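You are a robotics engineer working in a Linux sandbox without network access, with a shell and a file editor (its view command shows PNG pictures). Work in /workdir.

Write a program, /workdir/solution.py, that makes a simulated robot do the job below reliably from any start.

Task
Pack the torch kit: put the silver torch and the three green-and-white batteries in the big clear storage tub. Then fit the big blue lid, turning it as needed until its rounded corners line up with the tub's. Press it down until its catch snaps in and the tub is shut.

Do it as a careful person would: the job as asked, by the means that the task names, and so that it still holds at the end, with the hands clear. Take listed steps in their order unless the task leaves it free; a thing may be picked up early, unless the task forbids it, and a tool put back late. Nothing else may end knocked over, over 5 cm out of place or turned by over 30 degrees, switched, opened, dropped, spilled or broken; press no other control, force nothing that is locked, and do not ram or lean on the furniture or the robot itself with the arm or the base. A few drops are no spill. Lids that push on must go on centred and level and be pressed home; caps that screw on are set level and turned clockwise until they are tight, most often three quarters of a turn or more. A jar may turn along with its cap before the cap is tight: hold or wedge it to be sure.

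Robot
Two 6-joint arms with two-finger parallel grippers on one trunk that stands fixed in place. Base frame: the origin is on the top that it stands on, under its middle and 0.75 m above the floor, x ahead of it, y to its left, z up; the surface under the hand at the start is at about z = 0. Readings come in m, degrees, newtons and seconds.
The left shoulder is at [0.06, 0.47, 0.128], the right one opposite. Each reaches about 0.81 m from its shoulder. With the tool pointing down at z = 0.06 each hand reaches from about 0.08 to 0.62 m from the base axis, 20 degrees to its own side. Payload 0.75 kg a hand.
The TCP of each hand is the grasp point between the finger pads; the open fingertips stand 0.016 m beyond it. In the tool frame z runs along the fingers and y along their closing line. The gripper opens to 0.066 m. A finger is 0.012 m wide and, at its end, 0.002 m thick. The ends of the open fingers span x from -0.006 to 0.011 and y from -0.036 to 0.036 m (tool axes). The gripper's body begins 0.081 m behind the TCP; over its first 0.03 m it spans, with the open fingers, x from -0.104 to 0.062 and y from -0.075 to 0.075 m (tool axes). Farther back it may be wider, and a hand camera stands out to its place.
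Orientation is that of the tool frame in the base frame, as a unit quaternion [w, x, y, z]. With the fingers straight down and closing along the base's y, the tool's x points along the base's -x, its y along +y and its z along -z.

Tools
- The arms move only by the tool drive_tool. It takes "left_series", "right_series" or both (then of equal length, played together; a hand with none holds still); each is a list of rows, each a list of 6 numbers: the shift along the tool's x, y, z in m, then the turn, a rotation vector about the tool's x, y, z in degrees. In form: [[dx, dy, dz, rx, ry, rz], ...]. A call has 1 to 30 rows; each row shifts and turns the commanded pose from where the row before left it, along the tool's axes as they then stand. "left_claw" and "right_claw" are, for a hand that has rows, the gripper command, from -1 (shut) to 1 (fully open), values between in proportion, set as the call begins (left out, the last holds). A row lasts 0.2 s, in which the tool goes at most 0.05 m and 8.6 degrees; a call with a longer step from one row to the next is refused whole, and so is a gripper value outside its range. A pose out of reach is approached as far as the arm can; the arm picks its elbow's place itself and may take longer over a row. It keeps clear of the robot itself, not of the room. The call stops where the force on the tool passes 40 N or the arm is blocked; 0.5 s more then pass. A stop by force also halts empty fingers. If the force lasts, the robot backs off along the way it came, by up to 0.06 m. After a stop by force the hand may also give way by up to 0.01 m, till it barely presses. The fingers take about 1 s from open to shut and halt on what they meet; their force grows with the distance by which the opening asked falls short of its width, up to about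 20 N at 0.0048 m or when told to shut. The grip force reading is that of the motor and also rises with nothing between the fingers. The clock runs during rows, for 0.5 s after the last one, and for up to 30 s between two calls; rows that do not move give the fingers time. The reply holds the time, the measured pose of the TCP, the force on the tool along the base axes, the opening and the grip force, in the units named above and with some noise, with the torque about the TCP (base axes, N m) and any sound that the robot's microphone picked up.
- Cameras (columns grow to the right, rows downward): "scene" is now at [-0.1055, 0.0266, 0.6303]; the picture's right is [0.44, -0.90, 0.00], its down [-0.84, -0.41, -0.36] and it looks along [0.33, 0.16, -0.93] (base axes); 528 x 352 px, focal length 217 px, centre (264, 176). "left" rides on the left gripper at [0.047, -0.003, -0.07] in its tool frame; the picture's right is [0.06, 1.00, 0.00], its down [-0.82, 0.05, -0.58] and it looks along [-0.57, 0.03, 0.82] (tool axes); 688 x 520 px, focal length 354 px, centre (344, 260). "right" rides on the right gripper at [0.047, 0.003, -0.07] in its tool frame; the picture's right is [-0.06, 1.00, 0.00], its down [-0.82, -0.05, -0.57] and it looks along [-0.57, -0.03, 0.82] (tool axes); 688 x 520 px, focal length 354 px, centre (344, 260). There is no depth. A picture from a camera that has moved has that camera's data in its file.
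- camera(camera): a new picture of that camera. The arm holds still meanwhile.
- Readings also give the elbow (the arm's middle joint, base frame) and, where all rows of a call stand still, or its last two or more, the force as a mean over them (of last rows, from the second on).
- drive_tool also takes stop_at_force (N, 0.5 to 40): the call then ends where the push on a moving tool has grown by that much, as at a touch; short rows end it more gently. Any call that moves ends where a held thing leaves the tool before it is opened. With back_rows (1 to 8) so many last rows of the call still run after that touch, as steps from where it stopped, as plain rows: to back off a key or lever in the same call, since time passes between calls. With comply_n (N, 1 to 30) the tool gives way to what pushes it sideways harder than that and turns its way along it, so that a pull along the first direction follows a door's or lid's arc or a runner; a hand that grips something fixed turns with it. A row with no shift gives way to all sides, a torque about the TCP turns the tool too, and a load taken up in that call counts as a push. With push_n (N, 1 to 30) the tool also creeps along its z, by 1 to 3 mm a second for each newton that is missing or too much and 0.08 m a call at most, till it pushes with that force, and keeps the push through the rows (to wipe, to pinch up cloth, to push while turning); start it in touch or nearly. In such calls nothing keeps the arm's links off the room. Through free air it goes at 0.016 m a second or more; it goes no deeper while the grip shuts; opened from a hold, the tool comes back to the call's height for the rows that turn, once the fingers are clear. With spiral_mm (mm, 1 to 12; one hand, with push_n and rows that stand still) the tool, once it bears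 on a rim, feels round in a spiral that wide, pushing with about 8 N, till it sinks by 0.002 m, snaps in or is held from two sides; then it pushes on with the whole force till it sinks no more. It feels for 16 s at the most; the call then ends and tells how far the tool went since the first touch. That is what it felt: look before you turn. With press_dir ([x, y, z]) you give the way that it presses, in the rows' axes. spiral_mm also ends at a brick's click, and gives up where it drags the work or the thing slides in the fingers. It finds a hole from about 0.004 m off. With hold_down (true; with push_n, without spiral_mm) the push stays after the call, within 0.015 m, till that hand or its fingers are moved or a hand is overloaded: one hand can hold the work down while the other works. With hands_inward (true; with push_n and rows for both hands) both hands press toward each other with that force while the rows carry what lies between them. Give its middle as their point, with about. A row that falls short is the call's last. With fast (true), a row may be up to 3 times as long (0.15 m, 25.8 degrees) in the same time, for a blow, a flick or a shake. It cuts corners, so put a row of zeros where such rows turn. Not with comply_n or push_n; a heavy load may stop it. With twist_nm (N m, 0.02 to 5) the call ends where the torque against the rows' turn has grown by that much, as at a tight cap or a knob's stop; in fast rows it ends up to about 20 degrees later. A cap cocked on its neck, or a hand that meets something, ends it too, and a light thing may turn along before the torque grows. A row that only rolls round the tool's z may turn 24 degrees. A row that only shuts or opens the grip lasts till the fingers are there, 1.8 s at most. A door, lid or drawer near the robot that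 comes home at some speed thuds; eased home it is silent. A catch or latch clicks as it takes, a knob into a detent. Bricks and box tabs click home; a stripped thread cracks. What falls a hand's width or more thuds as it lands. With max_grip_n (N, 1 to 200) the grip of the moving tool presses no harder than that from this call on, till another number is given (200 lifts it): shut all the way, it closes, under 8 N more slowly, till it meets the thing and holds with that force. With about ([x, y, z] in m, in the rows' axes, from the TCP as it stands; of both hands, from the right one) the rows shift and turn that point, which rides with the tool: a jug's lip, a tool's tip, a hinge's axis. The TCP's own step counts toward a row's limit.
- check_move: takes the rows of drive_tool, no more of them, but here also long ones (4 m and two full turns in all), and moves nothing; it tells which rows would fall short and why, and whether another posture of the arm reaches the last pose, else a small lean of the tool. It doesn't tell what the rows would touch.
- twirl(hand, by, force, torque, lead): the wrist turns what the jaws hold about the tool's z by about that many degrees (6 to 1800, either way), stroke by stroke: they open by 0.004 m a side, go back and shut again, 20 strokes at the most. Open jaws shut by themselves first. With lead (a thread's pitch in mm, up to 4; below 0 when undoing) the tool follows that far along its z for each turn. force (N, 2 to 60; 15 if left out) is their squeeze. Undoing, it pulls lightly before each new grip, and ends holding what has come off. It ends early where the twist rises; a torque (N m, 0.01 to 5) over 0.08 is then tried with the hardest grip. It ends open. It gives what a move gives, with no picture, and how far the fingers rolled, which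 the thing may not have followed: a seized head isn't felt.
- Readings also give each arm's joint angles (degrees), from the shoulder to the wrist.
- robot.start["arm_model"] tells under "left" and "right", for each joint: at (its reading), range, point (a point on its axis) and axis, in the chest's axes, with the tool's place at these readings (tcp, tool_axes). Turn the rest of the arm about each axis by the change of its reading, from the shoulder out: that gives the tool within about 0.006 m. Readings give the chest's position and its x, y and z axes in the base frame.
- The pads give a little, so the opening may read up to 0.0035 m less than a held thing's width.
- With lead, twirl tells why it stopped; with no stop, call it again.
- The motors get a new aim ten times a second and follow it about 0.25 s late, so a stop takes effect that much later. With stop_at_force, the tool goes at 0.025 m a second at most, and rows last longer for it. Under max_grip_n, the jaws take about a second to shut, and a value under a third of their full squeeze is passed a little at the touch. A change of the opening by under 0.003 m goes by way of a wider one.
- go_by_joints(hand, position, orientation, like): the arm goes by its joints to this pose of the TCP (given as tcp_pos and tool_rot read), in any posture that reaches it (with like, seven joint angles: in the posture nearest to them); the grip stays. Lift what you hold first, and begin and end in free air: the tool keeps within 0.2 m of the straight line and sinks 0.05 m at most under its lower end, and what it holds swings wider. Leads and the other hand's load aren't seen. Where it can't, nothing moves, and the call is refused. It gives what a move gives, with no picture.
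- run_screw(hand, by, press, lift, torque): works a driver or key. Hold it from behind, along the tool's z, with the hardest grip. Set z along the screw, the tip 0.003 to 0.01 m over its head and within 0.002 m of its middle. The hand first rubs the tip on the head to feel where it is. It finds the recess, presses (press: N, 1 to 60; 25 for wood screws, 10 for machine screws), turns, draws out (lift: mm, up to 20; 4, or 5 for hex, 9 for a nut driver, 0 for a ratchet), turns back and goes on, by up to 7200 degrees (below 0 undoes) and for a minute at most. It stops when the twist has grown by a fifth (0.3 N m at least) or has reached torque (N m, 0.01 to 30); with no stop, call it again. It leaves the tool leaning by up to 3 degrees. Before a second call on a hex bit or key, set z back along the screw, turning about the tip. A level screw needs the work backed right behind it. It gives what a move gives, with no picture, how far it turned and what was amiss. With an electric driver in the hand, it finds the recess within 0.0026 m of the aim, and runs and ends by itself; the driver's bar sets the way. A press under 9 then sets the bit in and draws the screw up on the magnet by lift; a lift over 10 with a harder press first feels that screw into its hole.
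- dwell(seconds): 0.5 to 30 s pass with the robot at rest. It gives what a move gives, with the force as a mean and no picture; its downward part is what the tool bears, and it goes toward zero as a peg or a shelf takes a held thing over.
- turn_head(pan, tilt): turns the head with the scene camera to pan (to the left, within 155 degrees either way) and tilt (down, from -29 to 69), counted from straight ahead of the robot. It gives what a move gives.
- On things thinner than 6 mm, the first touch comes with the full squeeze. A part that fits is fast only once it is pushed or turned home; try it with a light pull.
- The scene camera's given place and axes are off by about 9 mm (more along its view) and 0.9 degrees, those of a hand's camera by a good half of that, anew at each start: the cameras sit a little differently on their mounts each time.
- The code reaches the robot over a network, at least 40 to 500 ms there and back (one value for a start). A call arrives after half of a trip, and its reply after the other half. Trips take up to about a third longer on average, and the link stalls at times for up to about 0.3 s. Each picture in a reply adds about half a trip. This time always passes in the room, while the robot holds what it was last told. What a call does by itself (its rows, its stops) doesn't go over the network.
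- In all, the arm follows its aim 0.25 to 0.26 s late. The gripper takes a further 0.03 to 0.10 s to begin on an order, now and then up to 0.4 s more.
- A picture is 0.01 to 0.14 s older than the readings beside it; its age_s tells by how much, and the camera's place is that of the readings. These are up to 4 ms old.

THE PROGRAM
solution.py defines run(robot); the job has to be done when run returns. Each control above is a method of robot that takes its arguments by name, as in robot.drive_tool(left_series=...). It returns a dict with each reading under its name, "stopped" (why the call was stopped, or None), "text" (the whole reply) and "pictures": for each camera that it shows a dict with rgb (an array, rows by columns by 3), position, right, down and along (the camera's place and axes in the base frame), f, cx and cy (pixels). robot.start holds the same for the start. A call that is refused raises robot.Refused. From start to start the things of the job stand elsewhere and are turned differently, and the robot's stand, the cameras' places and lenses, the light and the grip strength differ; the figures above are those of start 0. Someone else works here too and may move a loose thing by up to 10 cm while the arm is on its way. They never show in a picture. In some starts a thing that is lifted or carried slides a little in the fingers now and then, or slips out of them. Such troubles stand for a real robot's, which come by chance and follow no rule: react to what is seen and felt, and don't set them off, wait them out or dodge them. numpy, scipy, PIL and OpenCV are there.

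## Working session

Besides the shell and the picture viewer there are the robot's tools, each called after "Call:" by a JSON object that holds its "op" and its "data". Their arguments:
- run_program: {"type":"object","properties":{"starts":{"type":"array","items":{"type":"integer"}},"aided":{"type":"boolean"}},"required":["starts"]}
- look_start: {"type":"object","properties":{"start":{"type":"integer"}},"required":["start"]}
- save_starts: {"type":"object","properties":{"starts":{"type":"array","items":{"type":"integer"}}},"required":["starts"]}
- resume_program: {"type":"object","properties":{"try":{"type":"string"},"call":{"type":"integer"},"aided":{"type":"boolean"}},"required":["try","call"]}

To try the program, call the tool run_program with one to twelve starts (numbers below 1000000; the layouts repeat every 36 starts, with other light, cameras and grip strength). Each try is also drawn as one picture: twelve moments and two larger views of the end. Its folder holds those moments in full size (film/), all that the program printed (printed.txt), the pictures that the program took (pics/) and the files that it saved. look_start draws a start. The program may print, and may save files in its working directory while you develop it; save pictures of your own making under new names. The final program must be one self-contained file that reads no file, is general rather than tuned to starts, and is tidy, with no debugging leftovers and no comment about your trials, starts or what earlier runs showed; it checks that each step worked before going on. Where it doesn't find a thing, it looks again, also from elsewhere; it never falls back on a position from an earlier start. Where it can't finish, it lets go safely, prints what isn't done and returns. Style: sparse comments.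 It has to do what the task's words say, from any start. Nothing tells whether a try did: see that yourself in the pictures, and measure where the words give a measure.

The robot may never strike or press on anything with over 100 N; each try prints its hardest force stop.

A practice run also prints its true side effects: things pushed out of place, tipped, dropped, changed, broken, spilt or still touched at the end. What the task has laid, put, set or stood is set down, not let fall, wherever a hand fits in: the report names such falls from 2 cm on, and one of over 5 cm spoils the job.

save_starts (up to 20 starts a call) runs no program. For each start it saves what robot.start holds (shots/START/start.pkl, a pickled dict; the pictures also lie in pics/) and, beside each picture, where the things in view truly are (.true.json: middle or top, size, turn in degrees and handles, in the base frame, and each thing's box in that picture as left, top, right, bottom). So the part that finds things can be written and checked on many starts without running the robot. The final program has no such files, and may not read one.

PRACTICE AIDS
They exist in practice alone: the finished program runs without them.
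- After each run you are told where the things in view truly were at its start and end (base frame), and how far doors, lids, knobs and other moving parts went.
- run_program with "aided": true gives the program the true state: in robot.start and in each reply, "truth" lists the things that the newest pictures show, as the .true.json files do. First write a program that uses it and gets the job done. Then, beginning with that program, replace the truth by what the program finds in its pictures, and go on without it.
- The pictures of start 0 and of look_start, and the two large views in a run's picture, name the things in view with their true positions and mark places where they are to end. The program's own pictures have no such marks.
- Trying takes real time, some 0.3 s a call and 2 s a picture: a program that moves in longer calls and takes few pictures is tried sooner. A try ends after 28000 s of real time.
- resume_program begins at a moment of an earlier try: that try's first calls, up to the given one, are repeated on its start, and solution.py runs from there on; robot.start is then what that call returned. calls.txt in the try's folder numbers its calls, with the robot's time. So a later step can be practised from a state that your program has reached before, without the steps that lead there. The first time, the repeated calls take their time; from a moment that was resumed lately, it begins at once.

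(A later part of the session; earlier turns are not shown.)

View /tmp/a.png

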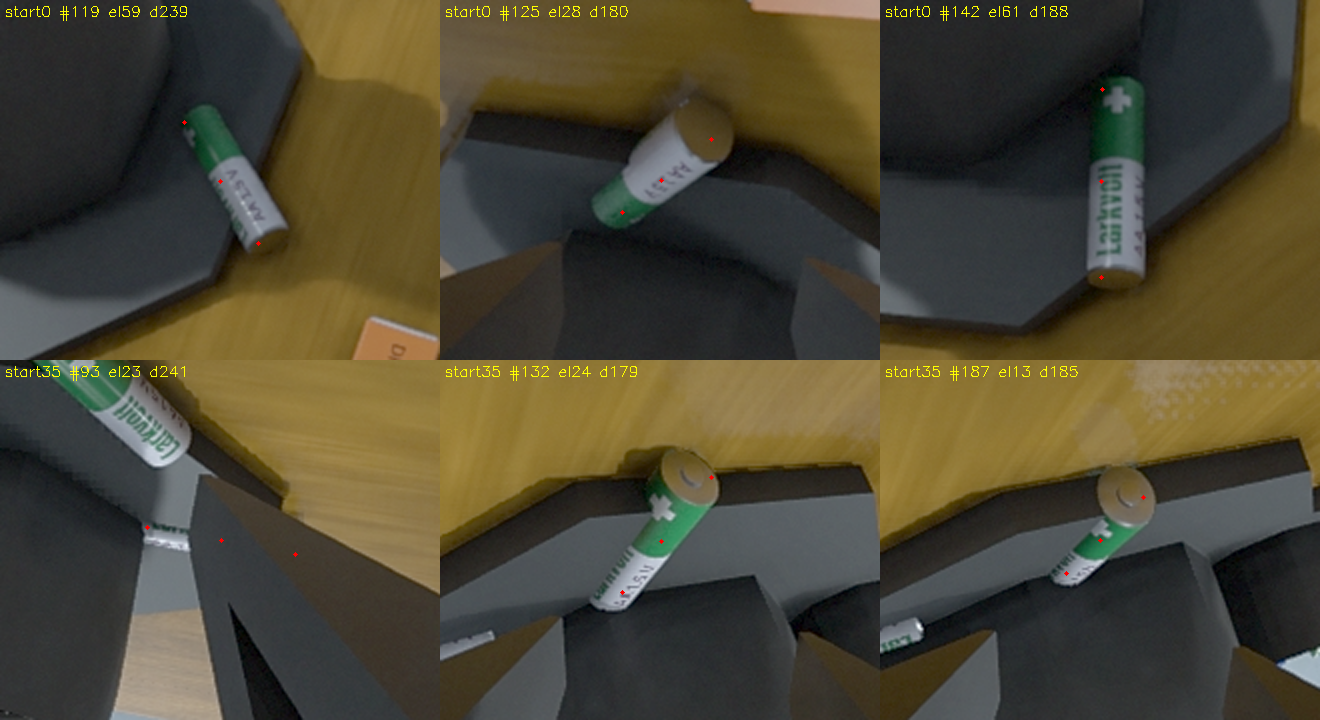

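```bash
cd /workdir && wc -l src/*.py && cat src/a_geom.py src/b_vision.py
```

```text
  160 src/a_geom.py
  418 src/b_vision.py
  150 src/c_room.py
  293 src/d_arm.py
  156 src/e_plan.py
  560 src/f_job.py
 1737 total
"""Packs a torch and three batteries into a clear tub, then fits its lid and presses it shut."""
import re
from collections import Counter
from contextlib import contextmanager
from dataclasses import dataclass, replace
from functools import cache, cached_property, partial
from itertools import product
from typing import Callable

import cv2
import numpy as np
from scipy import ndimage, optimize
from scipy.spatial import cKDTree
from scipy.spatial.distance import cdist
from scipy.spatial.transform import Rotation

rad = np.radians
UP = np.array([0.0, 0.0, 1.0])
DOWN = np.diag([-1.0, 1.0, -1.0])

# Tub and lid are rounded squares; their rings are given as (half width, height).
SQUARENESS = 3.1
TUB_RINGS = ((0.1206, 0.1085), (0.1206, 0.095), (0.0947, 0.0037), (0.0639, 0.0031))
LID_RINGS = ((0.1285, 0.0), (0.1285, 0.005), (0.125, 0.014))
TUB_TOP, TUB_FLOOR = 0.1085, 0.004
LID_SEAT, LID_TOP, LID_PANEL, LID_RIM = 0.100, 0.014, 0.004, 0.120


# ---------------------------------------------------------------- geometry

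def turn(axis, angle):
    """Rotation matrices about x, y or z for any array of angles."""
    angle = np.asarray(angle, float)
    k = "xyz".index(axis)
    i, j = (k + 1) % 3, (k + 2) % 3
    m = np.zeros(angle.shape + (3, 3))
    m[..., k, k] = 1
    m[..., i, i] = m[..., j, j] = np.cos(angle)
    m[..., j, i] = np.sin(angle)
    m[..., i, j] = -np.sin(angle)
    return m


def attitude(yaw, roll=0.0, pitch=0.0):
    """Tool pointing down, turned by yaw, leaned across its jaws by roll and along them by pitch."""
    return turn("z", yaw) @ DOWN @ turn("x", roll) @ turn("y", pitch)


def rotvec(m):
    return Rotation.from_matrix(m).as_rotvec()


def matrix(v):
    return Rotation.from_rotvec(v).as_matrix()


def wrap(angle, period=2 * np.pi):
    return (angle + period / 2) % period - period / 2


def norm(v):
    return np.linalg.norm(v, axis=-1)


def heading(angle):
    return np.stack([np.cos(angle), np.sin(angle), np.zeros_like(angle, float)], -1)


def grid(*values):
    return [g.ravel() for g in np.meshgrid(*values, indexing="ij")]


def to_segment(points, a, b):
    ab = b - a
    t = np.clip(((points - a) * ab).sum(-1) / ((ab * ab).sum(-1) + 1e-12), 0, 1)
    return norm(points - a - t[..., None] * ab)


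def ramp(value, low, high):
    return np.clip((value - low) / (high - low), 0, 1)


def girth(x, y):
    """Half width of the rounded square that passes through a point."""
    return (np.abs(x) ** SQUARENESS + np.abs(y) ** SQUARENESS) ** (1 / SQUARENESS)


def ring(half, z, count=120):
    out = heading((np.arange(count) + 0.5) * 2 * np.pi / count)
    return out * (half / girth(out[:, 0], out[:, 1]))[:, None] + z * UP


def yaw_of(r):
    return np.arctan2(r[..., 1, 0], r[..., 0, 0])


def line(p0, r0, p1, r1, shares):
    """Poses along the straight way between two poses."""
    shares = np.asarray(shares, float)[:, None]
    return p0 + shares * (p1 - p0), r0 @ matrix(shares * rotvec(r0.T @ r1))


class Linkage:
    """Kinematics of one arm. Angles: azimuth, upper arm, elbow, forearm roll, wrist bend, tool roll."""

    def __init__(self, model, chest):
        used = [0, 1, 3, 4, 5, 6]
        points = np.array(model["point"])[used] + chest
        tcp = np.array(model["tcp"]) + chest
        self.shoulder = points[1]
        self.upper = norm(points[2] - points[1])
        self.fore = norm(points[4] - points[2])
        self.hand = norm(tcp - points[4])
        q = self.inverse(tcp, np.array(model["tool_axes"]).T)
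        sign = np.sign((self.axes(q) * np.array(model["axis"])[used]).sum(-1))
        travel = rad(np.array(model["range"])[used] - np.array(model["at"])[used, None])
        ends = q[:, None] + sign[:, None] * travel
        self.low, self.high = ends.min(1) + rad(3), ends.max(1) - rad(3)
        self.low[2], self.low[4] = rad(30), rad(15)

    def joints(self, q):
        plane = turn("z", q[..., 0])
        elbow = self.shoulder + self.upper * (plane @ turn("y", q[..., 1]))[..., 2]
        forearm = plane @ turn("y", q[..., 1] + q[..., 2])
        return elbow, elbow + self.fore * forearm[..., 2], forearm

    def forward(self, q):
        _, wrist, forearm = self.joints(q)
        r = forearm @ turn("z", q[..., 3]) @ turn("y", q[..., 4]) @ turn("z", q[..., 5])
        return wrist + self.hand * r[..., 2], r

    def axes(self, q):
        forearm = self.joints(q)[2]
        bend = forearm @ turn("z", q[3])
        return np.array([UP, forearm[:, 1], forearm[:, 1], forearm[:, 2], bend[:, 1], self.forward(q)[1][:, 2]])

    def inverse(self, p, r):
        w = p - self.hand * r[..., 2] - self.shoulder
        azimuth = np.arctan2(w[..., 1], w[..., 0])
        cos = ((w * w).sum(-1) - self.upper ** 2 - self.fore ** 2) / (2 * self.upper * self.fore)
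        elbow = np.arccos(np.clip(cos, -1, 1))
        upper = np.arctan2(norm(w[..., :2]), w[..., 2]) - np.arctan2(
            self.fore * np.sin(elbow), self.upper + self.fore * np.cos(elbow))
        m = np.swapaxes(turn("z", azimuth) @ turn("y", upper + elbow), -1, -2) @ r
        return np.stack([azimuth, upper, elbow, np.arctan2(m[..., 1, 2], m[..., 0, 2]),
                         np.arccos(np.clip(m[..., 2, 2], -1, 1)), np.arctan2(m[..., 2, 1], -m[..., 2, 0])], -1)

    def links(self, q):
        """Points along the outer half of the upper arm and along the forearm."""
        elbow, wrist, _ = (part[:, None] for part in self.joints(q))
        shares = np.arange(0, 1, 0.2)[:, None]
        return np.concatenate([elbow + (self.shoulder - elbow) * shares[1:3], elbow + (wrist - elbow) * shares], 1)

    def stretch(self, q):
        """How far the wrist stands ahead of the first axis."""
        return self.upper * np.sin(q[..., 1]) + self.fore * np.sin(q[..., 1] + q[..., 2])

    def spare(self, q):
        """The angle left to the nearest limit."""
        return np.minimum(np.minimum(q - self.low, self.high - q).min(-1), (self.stretch(q) - 0.07) / self.fore)


# ---------------------------------------------------------------- vision

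class Eye:
    """A camera and its errors: six joint offsets of the arm that bears it, then the mount's shift and turn."""

    def __init__(self, name, start, linkage=None):
        self.name, self.linkage = name, linkage
        self.error = np.zeros(12)
        self.spread = np.repeat([rad(2.0), 0.012, rad(1.0)], [6, 3, 3])
        if linkage:
            self.spread = np.repeat([rad(0.7), rad(2.0), 0.004, 0.008, rad(0.5)], [3, 3, 2, 1, 3])
            p, r = tool_pose(start, name)
            position, axes = camera_pose(start["pictures"][name])
            self.mount = r.T @ (position - p), r.T @ axes

    def true_pose(self, position, axes, error):
        if self.linkage:
            r = axes @ self.mount[1].T
            p = position - r @ self.mount[0]
            p, r = self.linkage.forward(self.linkage.inverse(p, r) + error[:6])
            position, axes = p + r @ self.mount[0], r @ self.mount[1]
        return position + axes @ error[6:9], axes @ matrix(error[9:])


def tool_pose(reply, hand):
    w, x, y, z = reply[hand + "_tool_rot"]
    return np.array(reply[hand + "_tcp_pos"]), Rotation.from_quat([x, y, z, w]).as_matrix()


def camera_pose(data):
    return np.array(data["position"]), matrix(rotvec(np.array([data["right"], data["down"], data["along"]]).T))


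class Picture:
    def __init__(self, eye, data):
        self.eye, self.read = eye, camera_pose(data)
        self.f, self.centre = data["f"], np.array([data["cx"], data["cy"]]) - 0.5
        rgb = cv2.GaussianBlur(np.asarray(data["rgb"], np.float32), (0, 0), 0.7)
        wood = (rgb[..., 2] < 0.5 * rgb[..., 1]) & (rgb[..., 0] > rgb[..., 1])
        if wood.mean() > 0.05:
            red, green, _ = np.median(rgb[wood], axis=0)
            rgb = rgb * np.clip([95 / red, 68 / green, 68 / green], 0.6, 1.6).astype(np.float32)
        self.rgb = rgb
        self.r, self.g, self.b = cv2.split(rgb + 1)
        self.place()

    def place(self):
        self.position, self.axes = self.eye.true_pose(*self.read, self.eye.error)

    def project(self, points):
        local = (points - self.position) @ self.axes
        return self.f * local[..., :2] / np.maximum(local[..., 2:], 1e-3) + self.centre

    def sample(self, image, pixels):
        pixels = np.clip(pixels, -9, 9999).astype(np.float32)
        return cv2.remap(image, pixels[..., 0], pixels[..., 1], cv2.INTER_LINEAR)

    def flatten(self, feature, xs, ys, z):
        """A feature map seen from above, on the plane at height z; indexed by x, then y."""
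        x, y = np.meshgrid(xs, ys, indexing="ij")
        return self.sample(getattr(self, feature), self.project(np.stack([x, y, np.full_like(x, z)], -1)))

    @cached_property
    def wood(self):
        return ramp(self.b / self.g, 0.7, 0.5) * ramp(self.r / self.g, 1.1, 1.25) * (1 - self.orange)

    @cached_property
    def orange(self):
        return ramp(self.r / (self.g + 3), 1.52, 1.66) * ramp(self.r, 35, 50)

    @cached_property
    def green(self):
        return ramp((self.g - np.maximum(self.r, self.b)) / (self.g + 15), 0.02, 0.18)

    @cached_property
    def white(self):
        return ramp(np.minimum(self.r, self.b), 45, 125)

    @cached_property
    def silver(self):
        return ramp(self.b / self.r, 0.5, 1.1) * ramp(self.r, 35, 60)

    @cached_property
    def blue(self):
        return ramp((self.b - self.r) / (self.r + self.g + self.b + 20), 0.2, 0.36) * ramp(self.b / self.g, 1.1, 1.35)

    @cached_property
    def ridge(self):
        return ramp(self.brighter(2 * round(self.f / 90) + 1), 3, 25)

    @cached_property
    def gleam(self):
        return ramp(self.brighter(int(self.f / 6)), 5, 50)

    def brighter(self, size):
        return cv2.morphologyEx(self.b, cv2.MORPH_TOPHAT, np.ones((size, size), np.uint8))


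def contrast(distance, band, surround=1.0, side=True):
    """Weights that favour the inside of an outline (distance below 0) and disfavour a band around it."""
    inside = ramp(distance, 0.001, -0.001)
    around = (1 - inside) * ramp(distance, band + 0.001, band - 0.001) * side
    return inside / inside.sum() - surround * around / around.sum()


def tub_pattern(u, v):
    rim, _, floor, inner = (np.abs(girth(u, v) - half) for half, _ in TUB_RINGS)
    return [("ridge", 0.102, contrast(rim - 0.005, 0.012, 0.5)),
            ("ridge", 0.0035, contrast(np.minimum(floor, inner) - 0.004, 0.01, 0.5))]


def lid_pattern(u, v):
    return [("blue", 0.007, contrast(girth(u, v) - LID_RINGS[0][0], 0.025))]


def torch_radius(u):
    return np.interp(u, [0.022, 0.047], [0.0147, 0.022])


def torch_pattern(u, v, feature="silver"):
    distance = np.maximum(np.abs(v) - torch_radius(u), np.abs(u) - 0.084)
    return [(feature, 0.019, contrast(distance, 0.012, side=side)) for side in (v > 0, v < 0)]


def battery_pattern(u, v):
    def part(middle, half):
        return contrast(np.maximum(np.abs(v) - 0.0072, np.abs(u - middle) - half), 0.005, 0.7)
    return [("green", 0.007, part(0.0135, 0.011)), ("white", 0.007, part(-0.0115, 0.014))]


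def rim_points(picture, p, r, reach):
    """Points of the tub's rings, and where the picture shows the bright line of each."""
    model = np.array([ring(*size) for size in TUB_RINGS]) @ r.T + p
    pixels = picture.project(model)
    normals = outward(pixels)
    lines = picture.project(np.array([ring(*size, 500) for size in TUB_RINGS]) @ r.T + p)
    apart = np.array([cKDTree(np.delete(lines, k, 0).reshape(-1, 2)).query(pixels[k])[0] for k in range(4)])
    model, pixels, normals = (a[apart > picture.f / 65] for a in (model, pixels, normals))
    steps, colours = profiles(picture, pixels, normals, reach)
    light = colours[..., 2]
    middle, before, after = light[:, 12:-12], light[:, :-24], light[:, 24:]
    strength = 2 * middle - light[:, 2:-22] - light[:, 22:-2] - 6 * (steps / reach) ** 2
    seen = (middle - np.maximum(before, after) > 3) & (colours[:, 12:-12, 0] > 0.55 * middle)
    return strongest(model, pixels, normals, steps, strength, seen & (np.minimum(before, after) > 5))


def outline_points(picture, p, r, reach):
    """Points of the lid's silhouette, and where the blue ends in the picture."""
    model = np.array([ring(*size) for size in LID_RINGS]) @ r.T + p
    pixels = picture.project(model)
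    normals = outward(pixels)[1]
    outer = (pixels * normals).sum(-1).argmax(0), np.arange(len(normals))
    steps, colours = profiles(picture, pixels[outer], normals, reach)
    blue = (colours[..., 2] - colours[..., 0]) / (colours.sum(-1) + 20)
    edge = (colours[..., 2] - 2.6 * colours[..., 0]) / (colours[..., 2] + 2.6 * colours[..., 0] + 250)
    seen = (blue[:, :-24] > 0.28) & (blue[:, :-24] - blue[:, 24:] > 0.17) & (colours[:, 24:].sum(-1) > 75)
    return strongest(model[outer], pixels[outer], normals, steps, (edge[:, 9:-15] - edge[:, 15:-9]) * seen, seen)


def outward(pixels):
    along = np.roll(pixels, -1, -2) - np.roll(pixels, 1, -2)
    normals = along[..., ::-1] * [1, -1] / (norm(along)[..., None] + 1e-9)
    return normals * np.sign((normals * (pixels - pixels.mean(-2, keepdims=True))).sum())


def profiles(picture, pixels, normals, reach):
    steps = np.arange(-reach - 3, reach + 3.01, 0.25)
    across = pixels[:, None] + steps[:, None] * normals[:, None]
    along = normals[:, None, ::-1] * [1, -1]
    if not len(pixels):
        return steps[12:-12], np.zeros((0, len(steps), 3))
    colours = np.mean([picture.sample(picture.rgb, across + k * along) for k in (-1.5, 0, 1.5)], 0)
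    return steps[12:-12], ndimage.gaussian_filter1d(colours, 1.5, axis=1)


def strongest(model, pixels, normals, steps, strength, seen):
    best = strength.argmax(1)
    keep = seen[np.arange(len(best)), best] & (best > 0) & (best < len(steps) - 1)
    return model[keep], (pixels + steps[best, None] * normals)[keep], normals[keep]


@dataclass(frozen=True)
class Kind:
    name: str
    pattern: Callable
    half_length: float
    period: float
    step: float
    least_score: float
    edges: Callable = None
    half_width: float = 0.0
    height: float = 0.0
    mark: float = 0.0


TUB = Kind("tub", tub_pattern, 0.14, np.pi / 2, 0.004, 0.2, rim_points)
LID = Kind("lid", lid_pattern, 0.15, np.pi / 2, 0.005, 0.5, outline_points)
TORCH = Kind("torch", torch_pattern, 0.084, 2 * np.pi, 0.002, 0.5, half_width=0.0147, height=0.018)
BATTERY = Kind("battery", battery_pattern, 0.025, 2 * np.pi, 0.001, 0.3, half_width=0.007, height=0.007, mark=0.0135)
SEEN_IN_TUB = {TORCH: replace(TORCH, pattern=partial(torch_pattern, feature="gleam"), least_score=0.28),
               BATTERY: replace(BATTERY, least_score=0.4)}


@dataclass(eq=False)
class Thing:
    kind: Kind
    p: np.ndarray
    r: np.ndarray
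    score: float = 0.0
    information: np.ndarray = None


def relative(thing, p, r):
    return replace(thing, p=r.T @ (thing.p - p), r=r.T @ thing.r)


def absolute(thing, p, r):
    return replace(thing, p=p + r @ thing.p, r=r @ thing.r)


def lying(thing):
    return Thing(thing.kind, np.array([*thing.p[:2], thing.kind.height]), turn("z", yaw_of(thing.r)), thing.score)


def search(picture, kind, low, high, coarse=1, lift=0.0):
    """All places between two corners where a kind of thing seems to lie, the likeliest first."""
    step = kind.step * coarse
    pad = int((1.15 * kind.half_length + 0.012) / step)
    xs, ys = (np.arange(a - pad * step, b + pad * step, step) for a, b in zip(low[:2], high[:2]))
    u, v = np.mgrid[-pad:pad + 1, -pad:pad + 1] * step
    maps = [picture.flatten(feature, xs, ys, z + lift) for feature, z, _ in kind.pattern(u, v)]
    yaws = np.arange(0, kind.period - 1e-6, rad(6 * coarse))
    scores = np.ones((len(yaws), len(xs), len(ys)), np.float32)
    for score, c, s in zip(scores, np.cos(yaws), np.sin(yaws)):
        for flat, (_, _, weights) in zip(maps, kind.pattern(c * u + s * v, c * v - s * u)):
            score *= np.maximum(cv2.filter2D(flat, -1, weights.astype(np.float32)), 0) ** (1 / len(maps))
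    scores = scores[:, pad:-pad, pad:-pad]
    best = scores.max(0)
    peaks = np.argwhere((best == ndimage.maximum_filter(best, 9)) & (best > kind.least_score))
    found = []
    for i, j in sorted(peaks, key=lambda at: -best[tuple(at)])[:12]:
        k = scores[:, i, j].argmax()
        a, b, c = scores[np.arange(k - 1, k + 2) % len(yaws), i, j]
        yaw = yaws[k] + yaws[1] * (a - c) / (2 * (a - 2 * b + c) - 1e-9)
        found.append(Thing(kind, np.array([xs[i + pad], ys[j + pad], kind.height + lift]), turn("z", yaw), float(b)))
    return distinct(found)


def distinct(things):
    """Drops the weaker of two finds whose middles or marks coincide."""
    kept = []
    for thing in sorted(things, key=lambda thing: -thing.score):
        if all(norm(thing.p - other.p + u * (thing.r - other.r)[:, 0]) > 0.45 * thing.kind.half_length
               for other in kept for u in (0, thing.kind.mark)):
            kept.append(thing)
    return kept


def agreement(picture, thing):
    """How well the part of a thing that is in view matches where it is believed to lie."""
    u, v = np.mgrid[-0.1:0.1:0.001, -0.04:0.04:0.001]
    scores = []
    for feature, z, weights in thing.kind.pattern(u, v):
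        pixels = picture.project(np.stack([u, v, np.full_like(u, z - thing.kind.height)], -1) @ thing.r.T + thing.p)
        seen = ((pixels > 0) & (pixels < picture.rgb.shape[1::-1])).all(-1)
        values = picture.sample(getattr(picture, feature), pixels)
        inside, around = (np.average(values, weights=seen * np.maximum(w, 0) + 1e-12) for w in (weights, -weights))
        scores.append(inside - around)
    return min(scores)


def fit(thing, pictures, shift, tilt, reaches=(8, 5, 3, 2, 2), upright=False):
    """Refines the pose of the tub or lid on its edges; the score is the number of edge points that agree."""
    spread = np.repeat([shift, tilt], 3) * ([1, 1, 1e-3, 1e-3, 1e-3, 1] if upright else 1)
    p, r = thing.p, thing.r
    for reach in reaches:
        matches = [thing.kind.edges(picture, p, r, reach) for picture in pictures]
        models = [(points - p) @ r for points, _, _ in matches]
        for _ in range(3):
            misses, slopes = [], []
            for picture, model, (_, pixels, normals) in zip(pictures, models, matches):
                arms = model @ r.T
                seen = picture.project(p + arms)
                depth = (p + arms - picture.position) @ picture.axes[:, 2]
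                lean = (normals * (seen - picture.centre)).sum(-1) / picture.f
                slope = np.column_stack([normals, -lean]) @ picture.axes.T * (picture.f / depth)[:, None]
                misses.append((normals * (seen - pixels)).sum(-1))
                slopes.append(np.hstack([slope, np.cross(arms, slope)]))
            miss, slope = np.concatenate(misses), np.vstack(slopes)
            weight = 1 / (1 + (miss / (0.25 * reach)) ** 2) / (0.3 * reach) ** 2
            information = slope.T @ (weight[:, None] * slope)
            strayed = np.concatenate([p - thing.p, rotvec(r @ thing.r.T)])
            change = -np.linalg.solve(information + np.diag(spread ** -2.0),
                                      slope.T @ (weight * miss) + strayed / spread ** 2)
            p, r = p + change[:3], matrix(change[3:]) @ r
    return Thing(thing.kind, p, r, float((np.abs(miss) < 0.7).sum()), information)


def sight_tub(picture, guess, rng):
    """The tub's pose as one picture shows it, errors of the camera included. Its rings are easily mixed up."""
    starts = [guess] + search(picture, replace(TUB, least_score=0.08), guess.p - 0.12, guess.p + 0.12)[:2]
    best = max((fit(start, [picture], 0.02, rad(5), (10, 7, 5, 3, 2)) for start in starts), key=lambda t: t.score)
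    for k in range(18):
        start, lean = best if k % 2 else starts[:2][-1], matrix(rng.normal(0, rad(3.5), 3))
        start = Thing(TUB, start.p + 0.05 * (UP - lean @ UP) + rng.normal(0, 0.005, 3), lean @ start.r)
        best = max(best, fit(start, [picture], 0.02, rad(5), (7, 5, 3, 2)), key=lambda t: t.score)
    return fit(best, [picture], 0.02, rad(5), (3, 2, 2))


@dataclass
class Sighting:
    picture: Picture
    seen: Thing
    landmark: Thing

    @property
    def sound(self):
        return self.seen.kind is not TUB or self.seen.score > 0.42 * self.picture.f


def calibrate(sightings):
    """Finds the errors of cameras and arms, and the places of the landmarks, that make all sightings agree."""
    eyes = list(dict.fromkeys(each.picture.eye for each in sightings))
    marks = list(dict.fromkeys(each.landmark for each in sightings))
    spread, count = np.concatenate([eye.spread for eye in eyes] + [np.ones(3 * len(marks))]), 12 * len(eyes)
    first = np.concatenate([eye.error for eye in eyes] + [[*mark.p[:2], yaw_of(mark.r)] for mark in marks]) / spread
    noise = np.diag(np.repeat([0.0012, rad(0.3)], 3) ** 2)
    local = [relative(each.seen, each.picture.position, each.picture.axes) for each in sightings]
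    whiten = [np.linalg.inv(np.linalg.cholesky(4 * np.linalg.inv(each.seen.information + np.eye(6)) + noise))
              for each in sightings]

    @cache
    def seen_with(index, error):
        picture = sightings[index].picture
        return absolute(local[index], *picture.eye.true_pose(*picture.read, np.array(error)))

    def unpack(scaled):
        x = scaled * spread
        return dict(zip(eyes, x[:count].reshape(-1, 12))), dict(zip(marks, x[count:].reshape(-1, 3)))

    def misses(scaled):
        errors, places = unpack(scaled)
        out = [scaled[:count], (scaled - first)[count:]]
        for index, (each, weights) in enumerate(zip(sightings, whiten)):
            seen, (x, y, yaw) = seen_with(index, tuple(errors[each.picture.eye])), places[each.landmark]
            miss = weights @ [*seen.p - [x, y, seen.kind.height], -seen.r[1, 2], seen.r[0, 2],
                              wrap(yaw_of(seen.r) - yaw, seen.kind.period)]
            out.append(each.sound * miss / (1 + miss @ miss / 9) ** 0.3)
        return np.concatenate(out)

    errors, places = unpack(optimize.least_squares(misses, first, x_scale="jac", ftol=1e-5).x)
    for eye, error in errors.items():
        eye.error = error
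    for mark, (x, y, yaw) in places.items():
        mark.p, mark.r = np.array([x, y, mark.kind.height]), turn("z", yaw)
    for each, seen in zip(sightings, local):
        each.picture.place()
        each.seen = absolute(seen, each.picture.position, each.picture.axes)


def sight(guess, pictures, upright=True):
    """The tub or lid near where it was, or wherever it has been moved to from there."""
    kind, starts = guess.kind, [guess]
    for picture in pictures:
        starts += search(picture, kind, guess.p - 0.13, guess.p + 0.13, lift=guess.p[2])[:1]
    fits = [fit(start, pictures, 0.01, rad(3), (12, 8, 5, 3, 2, 2), upright) for start in starts]
    return max(fits, key=lambda thing: thing.score)


def tumbled(guesses, pictures, rng):
    """The lid near one of some guesses, however it is tilted."""
    def refined(start):
        return fit(start, pictures, 0.04, rad(20), (16, 12, 8, 5, 3, 2, 2))

    best = max(map(refined, guesses), key=lambda lid: lid.score)
    for k in range(40):
        start = best if k % 2 else guesses[k // 2 % len(guesses)]
        start = Thing(LID, start.p + rng.normal(0, 0.008, 3), matrix(rng.normal(0, rad(16), 3)) @ start.r)
        best = max(best, refined(start), key=lambda lid: lid.score)
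    return best


def spot(picture, kind, centre, reach, lift=0.0):
    """Torches or batteries near a point."""
    found, lenient = [], replace(kind, least_score=0.8 * kind.least_score)
    for rough in search(picture, lenient, centre - reach, centre + reach, 2, lift):
        found += search(picture, kind, rough.p - 8 * kind.step, rough.p + 8 * kind.step, 1, lift)[:1]
    return distinct(found)


def wall_in(pictures):
    """The wall stands a little behind the far edge of the wood."""
    xs, ys = np.arange(0.7, 0.2, -0.002), np.arange(-0.55, 0.55, 0.01)
    wood = ndimage.binary_opening(np.max([p.flatten("wood", xs, ys, 0) for p in pictures], 0) > 0.5, np.ones((5, 2)))
    return np.percentile(xs[wood.argmax(0)][wood.any(0)], 70) + 0.027 if wood.any() else None


def clutter_in(picture, wall):
    """Spheres around things that are partly orange. A long streak on the table's plane is something tall."""
    xs, ys = np.arange(-0.1, 0.7, 0.003), np.arange(-0.9, 0.9, 0.003)
    cells = np.stack(np.meshgrid(xs, ys, indexing="ij"), -1)
    orange, white = (picture.flatten(feature, xs, ys, 0.01) > 0.5 for feature in ("orange", "white"))
    labels, count = ndimage.label(ndimage.binary_opening(orange))
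    clutter = []
    for blob in (labels == label for label in range(1, count + 1)):
        away = norm(cells[blob] - picture.position[:2])
        foot = cells[blob][away < away.min() + 0.05].mean(0)
        if blob.sum() < 25 or foot[0] > wall or abs(foot[1]) > 0.68:
            continue
        if blob.sum() > 300:
            clutter.append(np.array([[*foot, z, 0.045 + 0.02 * (z > 0.15)] for z in (0.03, 0.08, 0.13, 0.18)]))
        else:
            joined = ndimage.binary_dilation(blob | white, iterations=2) & (norm(cells - foot) < 0.05)
            blob = ndimage.binary_propagation(blob, mask=joined) & (blob | white)
            clutter.append(np.array([[*cell, 0.004, 0.009] for cell in [foot, *cells[::3, ::3][blob[::3, ::3]]]]))
    return clutter
```

```bash
cd /workdir && cat src/c_room.py src/d_arm.py
```

```text
# ---------------------------------------------------------------- free space

# Spheres (x, y, z, radius) in the tool frame: half of one finger when shut, the hand's body, the wrist.
FINGER = np.array([(0.004, 0.002, 0.013, 0.003), (0.006, 0.004, 0.004, 0.004), (0.008, 0.006, -0.008, 0.006),
                   (0.010, 0.008, -0.022, 0.008), (0.012, 0.010, -0.038, 0.011), (0.014, 0.013, -0.056, 0.014),
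                   (0.009, 0.013, -0.074, 0.013)])
PALM = np.array([(x, y, -0.095, 0.018) for x in (-0.014, 0.01) for y in np.linspace(-0.063, 0.063, 5)]
                + [(x, y, z, r) for x, z, r in ((-0.068, -0.135, 0.021), (-0.097, -0.124, 0.025))
                   for y in (-0.008, 0.008)] + [(0.051, 0, -0.092, 0.014), (0.03, 0, -0.095, 0.012)])
WRIST = np.array([(-0.01, 0, -0.128, 0.036), (0, 0, -0.17, 0.036), (0, 0, -0.2, 0.042)])
POLE = np.array([(-0.17 * z, 0, z, 0.04) for z in np.arange(0.04, 0.7, 0.04)] + [(0, 0, 0, 0.06)])
# The robot keeps its hand out of these spheres around an arm's turret.
KEEP_OUT = np.array([(0.042, y, 0.055, 0.07) for y in (-0.028, 0.028)] + [(-0.09, 0, 0.03, 0.07)]
                    + [(-0.021, y, 0.057, 0.072) for y in (-0.041, 0.041)])
TURRET_RADIUS, TURRET_TOP = 0.058, 0.18
TIP, OPEN, EMPTY, LINK, UNSURVEYED = 0.016, 0.066, 0.007, 0.035, 0.64
# Comfortable gaps to the joint limits, the arm, its base, the table, the wall, the tub, the robot and loose things.
COMFORT = np.array([0.022, 0.022, 0.016, 0.022, 0.022, 0.016, 0.022, 0.014])
JOINT_SCALE, LEVEL_SCALE = np.array([0.35, 0.35, 0.3, 0.15, 0.18, 0.1]), np.array([1, 1, 1, 0.2])


def finger_spheres(opening):
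    half = FINGER + [0, opening / 2, 0, 0]
    return np.vstack([half * [a, b, 1, 1] for a in (-1, 1) for b in (-1, 1)])


def thing_spheres(thing):
    kind = thing.kind
    if kind is LID:
        points, radii = np.vstack([ring(LID_RIM, 0.007, 48), ring(0.06, 0.007, 12)]), np.full(60, 0.008)
    else:
        u = np.linspace(-1, 1, 11 if kind is TORCH else 5) * (kind.half_length - 0.7 * kind.half_width)
        points, radii = np.outer(u, [1, 0, 0]), torch_radius(u) if kind is TORCH else np.full(5, kind.half_width)
    return np.column_stack([points @ thing.r.T + thing.p, radii])


def carried(spheres, p, r):
    """Centres of spheres that ride on each of many tool poses."""
    return p[:, None] + np.swapaxes(r @ spheres[:, :3].T, 1, 2)


def slab(across, above):
    return np.hypot(np.maximum(across, 0), np.maximum(above, 0)) + np.minimum(np.maximum(across, above), 0)


def to_spheres(points, spheres):
    spheres = np.vstack([(0, 0, 9, 0), *spheres])
    return (cdist(points.reshape(-1, 3), spheres[:, :3]) - spheres[:, 3]).min(1).reshape(points.shape[:-1])


def to_tub(points, tub):
    local = (points - tub.p) @ tub.r
    half, z = girth(local[..., 0], local[..., 1]), local[..., 2]
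    side = to_segment(np.stack([half, z], -1), np.array(TUB_RINGS[2]), np.array([0.115, 0.094]))
    return np.minimum(side - 0.001, slab(np.abs(half - 0.117) - 0.004, np.abs(z - 0.102) - 0.0065))


def to_lid(points, lid):
    local = (points - lid.p) @ lid.r
    return slab(girth(local[..., 0], local[..., 1]) - LID_RINGS[0][0], np.abs(local[..., 2] - 0.007) - 0.007)


class Room:
    """What stands where, and how far an arm would be from it."""

    def __init__(self):
        self.wall, self.level, self.tub, self.lid = np.inf, 0.0, None, None
        self.things, self.clutter, self.arms = [], [], []

    def put(self, thing):
        if thing.kind is LID:
            self.lid = thing
        else:
            self.things.append(lying(thing))

    def forget(self, thing):
        self.things = [other for other in self.things if other is not thing]
        if thing is self.lid:
            self.lid = None

    @contextmanager
    def expecting(self, spheres):
        clutter, self.clutter = self.clutter, self.clutter + list(spheres)
        try:
            yield
        finally:
            self.clutter = clutter

    def distances(self, points, arm, ignore=()):
        """Distances from points to the wall, the tub, the robot and the loose things."""
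        x, y, z = np.moveaxis(points, -1, 0)
        robot = to_spheres(points, [POLE] + [other.spheres() for other in self.arms if other is not arm])
        for each in self.arms:
            robot = np.minimum(robot, slab(each.radius(points) - TURRET_RADIUS, z - TURRET_TOP))
        loose = to_spheres(points, self.clutter + [thing_spheres(t) for t in self.things if t not in ignore])
        loose = np.minimum(loose, slab(UNSURVEYED - np.abs(y) + np.maximum(z - 0.04, 0), z - 0.15))
        if self.lid and self.lid not in ignore:
            loose = np.minimum(loose, to_lid(points, self.lid))
        tub = to_tub(points, self.tub) if self.tub and self.tub not in ignore else np.ones_like(x)
        return np.stack([self.wall - x, tub, robot, loose], -1)

    def gaps(self, arm, q, opening, load=None, ignore=(), on_table=False):
        """The least gap to each kind of obstacle, for each of many postures."""
        linkage = arm.linkage
        p, r = linkage.forward(q)
        low = np.vstack([finger_spheres(opening)] + ([thing_spheres(load)] if load else []))
        hand = np.vstack([low, PALM, WRIST])
        centres = np.concatenate([carried(hand, p, r), linkage.links(q)], 1)
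        radii = np.pad(hand[:, 3], (0, centres.shape[1] - len(hand)), constant_values=LINK)
        elbow, wrist, _ = (part[:, None] for part in linkage.joints(q))
        body = slice(0, len(low) + len(PALM))
        own = np.minimum(to_segment(centres[:, body], linkage.shoulder, elbow),
                         to_segment(centres[:, body], elbow, wrist)) - radii[body] - LINK
        read, bare = q - arm.eye.error[:6], np.vstack([finger_spheres(opening), PALM])
        base = to_spheres(carried(bare, *linkage.forward(read)) - linkage.shoulder * [1, 1, 0], [KEEP_OUT]) - bare[:, 3]
        table = (centres[..., 2] - radii - self.level)[:, len(low) if on_table else 0:]
        others = self.distances(centres, arm, ignore) - radii[:, None]
        return np.column_stack([0.02 + 0.4 * linkage.spare(read), own.min(1), base.min(1), table.min(1), others.min(1)])


def route(start, goal, gaps, scale, margin, rng):
    """Waypoints that keep a margin; near an end that lacks it, the margin need only grow with the distance."""
    ends = np.array([start, goal])
    least = gaps(ends) - 0.002

    def free(states):
        grown = least + 0.08 * cdist(states * scale, ends * scale)[..., None]
        return (gaps(states) > np.minimum(grown.min(1), margin)).all(-1)

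    def joined(a, b):
        states = np.linspace(a, b, int(norm((b - a) * scale) / 0.01) + 3)
        return free(states[1::5]).all() and free(states).all()

    if joined(start, goal):
        return [goal]
    for count in (250, 1000):
        spread = rng.uniform(0.01, 0.13, (count, 1)) * rng.normal(size=(count, len(scale))) / scale
        nodes = start + rng.uniform(-0.1, 1.1, (count, 1)).clip(0, 1) * (goal - start) + spread
        nodes = nodes[free(nodes)]
        out, back = (nodes[np.array([joined(end, node) for node in nodes], bool)] for end in ends)
        length = (norm((out - start) * scale)[:, None] + 1.3 * cdist(out * scale, back * scale)
                  + norm((back - goal) * scale))
        pairs = np.column_stack(np.unravel_index(np.argsort(length, None), length.shape))
        direct = [(i, j) for i, j in pairs if (out[i] == back[j]).all()][:1]
        for i, j in [*pairs[:count // 5], *direct, *rng.permutation(pairs)[:count // 5]]:
            if joined(out[i], back[j]):
                return [out[i], back[j], goal]
    return None


# ---------------------------------------------------------------- motion

# A joint stays behind its aim by its friction; the upper arm's friction and sag grow per metre of stretch.
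PLAY, STRETCH_PLAY, STRETCH_SAG = rad([0.25, 0.2, 0.45, 0.2, 0.3, 0.3]), rad(2.2), rad(-4.0)
UPPER_ARM = np.eye(6)[1]
REST = rad([0, -33, 100, 0, 108, 0])


class Trouble(Exception):
    """A step went wrong and may be tried again."""


@contextmanager
def attempt(otherwise):
    try:
        yield
    except Trouble as trouble:
        print(f"{otherwise}: {trouble}")


class Link:
    """Calls the robot, keeps its latest readings and counts the snaps that it hears."""

    def __init__(self, robot):
        self.robot, self.readings, self.snaps = robot, robot.start, 0

    def call(self, control, **arguments):
        try:
            reply = getattr(self.robot, control)(**arguments)
        except self.robot.Refused as refusal:
            raise Trouble(f"{control} was refused: {refusal}")
        self.snaps += bool(re.search(r"heard:.*(snap|click)", reply["text"]))
        if "time_s" in reply:
            self.readings = reply
        return reply

    def picture(self, eye):
        return Picture(eye, self.call("camera", camera=eye.name)["pictures"][eye.name])


@dataclass
class Station:
    """A pose to work in, the straight way down to it, and a stroke to be made from there."""
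    arm: "Arm"
    p: np.ndarray
    r: np.ndarray
    lead: np.ndarray
    stroke: np.ndarray
    cost: float

    @property
    def entry(self):
        return self.arm.linkage.inverse(self.p + self.lead, self.r)

    def above(self, height):
        return self.p + self.lead * height / self.lead[2], self.r


class Arm:
    """Works in true angles, which differ from the readings by the offsets that its camera has revealed."""

    def __init__(self, name, link, room, rng):
        start = link.readings
        self.name, self.link, self.room, self.rng = name, link, room, rng
        self.linkage = Linkage(start["arm_model"][name], np.array(start["chest position"]))
        self.eye = Eye(name, start, self.linkage)
        self.aim = self.read
        self.load = None
        self.margin = 0.035

    @property
    def read(self):
        return self.linkage.inverse(*tool_pose(self.link.readings, self.name))

    @property
    def q(self):
        return self.read + self.eye.error[:6]

    @property
    def pose(self):
        return self.linkage.forward(self.q)

    @property
    def held(self):
        return absolute(self.load, *self.pose)

    @property
    def width(self):
        return self.link.readings[self.name + "_width"]

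    def radius(self, points):
        return norm((points - self.linkage.shoulder)[..., :2])

    def spheres(self, q=None):
        """The arm as an obstacle for the other one."""
        q = (self.q if q is None else q)[None]
        hand = np.vstack([finger_spheres(self.width)[::3], PALM, WRIST] + [thing_spheres(t) for t in [self.load] if t])
        links = self.linkage.links(q)[0]
        return np.vstack([np.column_stack([carried(hand, *self.linkage.forward(q))[0], hand[:, 3] + 0.015]),
                          np.column_stack([links, np.full(len(links), LINK + 0.015)])])

    def gaps(self, q):
        return self.room.gaps(self, q, self.width, self.load)

    def look(self):
        return self.link.picture(self.eye)

    def rows(self, aims):
        p, r = self.linkage.forward(np.asarray(aims))
        back = np.swapaxes(r[:-1], 1, 2)
        return np.hstack([(back @ np.diff(p, axis=0)[..., None])[..., 0], np.degrees(rotvec(back @ r[1:]))]).tolist()

    def play(self, aims, opening=None, **options):
        if opening is not None:
            options[self.name + "_claw"] = float(2 * opening / OPEN - 1)
        stopped = self.link.call("drive_tool", **{self.name + "_series": self.rows(aims)}, **options)["stopped"]
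        self.aim = self.read if stopped else aims[-1]
        if stopped and "as much as was asked" not in stopped:
            raise Trouble(stopped)
        return bool(stopped)

    def drive(self, path, **options):
        """Follows postures, leading each joint by its play. Tells whether a touch ended the move."""
        for first in range(0, len(path), 30):
            part = np.vstack([self.read, path[first:first + 30] - self.eye.error[:6]])
            stretch = self.linkage.stretch(part)[:, None] * UPPER_ARM
            sag, plays = STRETCH_SAG * stretch, PLAY + STRETCH_PLAY * stretch
            slack = [np.clip(self.aim - self.read - sag[0], -plays[0], plays[0])]
            for step, play in zip(np.diff(part, axis=0), plays[1:]):
                slack.append(np.clip(slack[-1] + 8 * step, -play, play))
            if self.play(part + sag + slack, **options):
                return True
            if self.miss(*self.linkage.forward(part[-1] + self.eye.error[:6])) > 0.04:
                raise Trouble(f"the {self.name} arm fell short")
        return False

    def miss(self, p, r):
        here, axes = self.pose
        return norm(p - here) + 0.1 * norm(rotvec(r @ axes.T))

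    def grip(self, opening, rows=5):
        self.play([self.aim] * (rows + 1), opening)

    def settle(self, p, r, within=0.001):
        goal = self.linkage.inverse(p, r)
        for _ in range(4):
            if self.miss(p, r) < within:
                break
            self.drive(np.linspace(self.q, goal, 3)[1:])

    def slide(self, p, r, step=0.005, **options):
        """Moves the tool along a straight line."""
        here, axes = self.pose
        count = int(max(norm(p - here), 0.25 * norm(rotvec(r @ axes.T))) / step) + 1
        return self.drive(self.linkage.inverse(*line(here, axes, p, r, np.arange(1, count + 1) / count)), **options)

    def lower(self, p, r, step=0.005, force=20):
        """Slides until something resists. A stretched arm is soft, and its friction drowns the force reading."""
        guard = {"stop_at_force": force} if self.q[2] > rad(42) else {}
        for again in range(4):
            before = self.pose[0]
            if not self.slide(p, r, step, **guard) or (again and norm(self.pose[0] - before) < 0.001):
                break
        return self.pose[0][2] - p[2]

    def touch(self, p, r):
        """Comes to rest on a surface that is expected at a pose. Tells how much higher it lies."""
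        short = self.lower(p - 0.003 * UP, r, 0.002, 13) - 0.003
        self.play(np.linspace(self.aim, self.read, 3))
        return short

    def press(self, force):
        """Leans straight down until the force has grown by so much, then eases off."""
        start, (p, r) = self.aim, self.linkage.forward(self.aim)
        if not self.play(self.linkage.inverse(p - np.arange(0, 0.04, 0.002)[:, None] * UP, r), stop_at_force=force):
            self.play(np.linspace(self.aim, start, 6))

    def sweep(self, states, to_angles, step):
        """Goes through waypoints, easing into and out of each."""
        path = []
        for a, b in zip(states, states[1:]):
            p, r = self.linkage.forward(to_angles(np.linspace(a, b, 20)))
            turns = norm(rotvec(np.swapaxes(r[:-1], 1, 2) @ r[1:]))
            count = int(1.5 * 19 * np.maximum(norm(np.diff(p, axis=0)), 0.28 * turns).max() / step) + 2
            shares = np.arange(1, count + 1)[:, None] / count
            if norm(b - a) > 1e-9:
                path.append(to_angles(a + (b - a) * shares ** 2 * (3 - 2 * shares)))
        if path:
            self.drive(np.vstack(path))

    def go(self, goal):
        way = route(self.q, goal, self.gaps, JOINT_SCALE, self.margin, self.rng)
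        if way is None:
            raise Trouble(f"no free way for the {self.name} arm")
        self.sweep([self.q, *way], lambda q: q, 0.025 if self.load else 0.036)

    def level_angles(self, load, states):
        """Postures that hold a load level at states of x, y, z and yaw."""
        r = turn("z", states[..., 3]) @ load.r.T
        return self.linkage.inverse(states[..., :3] - r @ load.p, r)

    def level_route(self, load, start, goal, ignore=()):
        """Waypoints on which a load stays level between two of its poses."""
        yaw = yaw_of(start.r)
        ends = np.array([[*start.p, yaw], [*goal.p, yaw + wrap(yaw_of(goal.r) - yaw)]])
        way = route(*ends, lambda states: self.room.gaps(self, self.level_angles(load, states), 0.02, load, ignore),
                    LEVEL_SCALE, self.margin, self.rng)
        return way and [ends[0], *way]

    def carry(self, goal):
        way = self.level_route(self.load, self.held, goal)
        if way is None:
            raise Trouble(f"no free way for the {self.load.kind.name}")
        self.slide(*self.linkage.forward(self.level_angles(self.load, way[0])))
        self.sweep(way, lambda states: self.level_angles(self.load, states), 0.015)

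    def holding(self, goal):
        """The tool pose that puts the load at a pose."""
        r = goal.r @ self.load.r.T
        return goal.p - r @ self.load.p, r

    def rise(self, height):
        """Goes straight up towards a height, as far as there is room."""
        p, r = self.pose
        path = self.linkage.inverse(p + np.arange(0, max(height - p[2], 0.001), 0.012)[:, None] * UP, r)
        gaps = self.gaps(path)
        free = np.cumprod((gaps > np.minimum(gaps[0] - 0.003, self.margin)).all(1)).astype(bool)
        self.drive(path[free][1:])

    def rest(self):
        if norm((self.q - REST) * JOINT_SCALE) > 0.02:
            self.go(REST)

    def reaches(self, station, opening):
        """Asks the robot whether its own body leaves room for a station near its base."""
        if self.radius(station.p) > 0.19:
            return True
        if abs(self.width - opening) > 0.004:
            self.grip(opening)
        work = self.linkage.inverse(station.p - 0.003 * UP + np.linspace(0, station.stroke, 6), station.r)
        rows = self.rows(np.vstack([np.linspace(self.q, station.entry, 6), work]) - self.eye.error[:6])
        last_short = re.search(r"(\d+) \(row", self.link.call("check_move", **{self.name + "_series": rows})["text"])
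        return not last_short or int(last_short[1]) < 6

    def stations(self, p, r, lead, cost, opening, load=None, ignore=(), keep=120, stroke=0.0):
        """Those of many poses that are free along their leads and a stroke, the cheapest and roomiest first."""
        def crowding(gaps):
            return np.where(gaps.min(-1) > 0.002, (3 * ramp(gaps, COMFORT, 0.002) ** 2).sum(-1), np.inf)

        def gaps(q):
            return self.room.gaps(self, q, opening, load, ignore, on_table=True)

        lead, stroke = np.broadcast_to(lead, p.shape), np.broadcast_to(stroke, p.shape)
        q, entry = self.linkage.inverse(p, r), self.linkage.inverse(p + lead, r)
        cost = cost + 2 * ramp(entry[:, 2], rad(60), rad(30))
        able = np.flatnonzero(np.minimum(self.linkage.spare(q), self.linkage.spare(entry)) > -0.04)
        able = able[np.argsort(cost[able])[:25 * keep]]
        if not len(able):
            return []
        rough = cost[able] + crowding(gaps(q[able]))
        found = []
        for i in able[np.argsort(rough)[:min(keep, np.isfinite(rough).sum())]]:
            shifts = np.vstack([np.linspace(0, way, 9) for way in (lead[i], stroke[i]) if way.any()])
            tight = crowding(gaps(self.linkage.inverse(p[i] + shifts, r[i])).min(0))
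            travel = 0.5 * norm((entry[i] - self.q) * JOINT_SCALE)
            found.append(Station(self, p[i], r[i], lead[i], stroke[i], cost[i] + tight + travel))
        return sorted((station for station in found if np.isfinite(station.cost)), key=lambda s: s.cost)

    def viewpoints(self, target, distances, slants, ignore=()):
        """Free postures from which the camera sees a point above the fingertips, and how clear each view is."""
        azimuth, spin, slant, distance = self.rng.uniform(
            [-np.pi, -np.pi, rad(slants[0]), distances[0]], [np.pi, np.pi, rad(slants[1]), distances[1]], (2500, 4)).T
        frame = turn("z", azimuth) @ turn("y", slant)
        r = frame @ turn("z", spin) @ DOWN @ turn("y", rad(16))
        away = distance[:, None] * frame[..., 2]
        q = self.linkage.inverse(target + away - r @ self.eye.mount[0], r)
        keep = np.flatnonzero(self.linkage.spare(q) > 0.03)
        if len(keep):
            keep = keep[self.gaps(q[keep]).min(1) > self.margin]
        sight = target + np.linspace(0.15, 0.9, 8)[:, None] * away[keep, None]
        return q[keep], self.room.distances(sight, self, ignore)[..., 1:].min((1, 2), initial=1)

    def view(self, target, distances, slants, ignore=(), near=None):
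        """Takes a picture of a point from a posture near the present or the given one."""
        q, clear = self.viewpoints(target, distances, slants, ignore)
        if not len(q):
            raise Trouble(f"no viewpoint for the {self.name} camera")
        travel = norm((q - (self.q if near is None else near)) * JOINT_SCALE)
        askew = self.linkage.forward(q)[1][:, 2, 1] ** 2
        self.go(q[np.argmin(travel + askew + 0.3 * ramp(clear, 0.04, 0))])
        return self.look()
```

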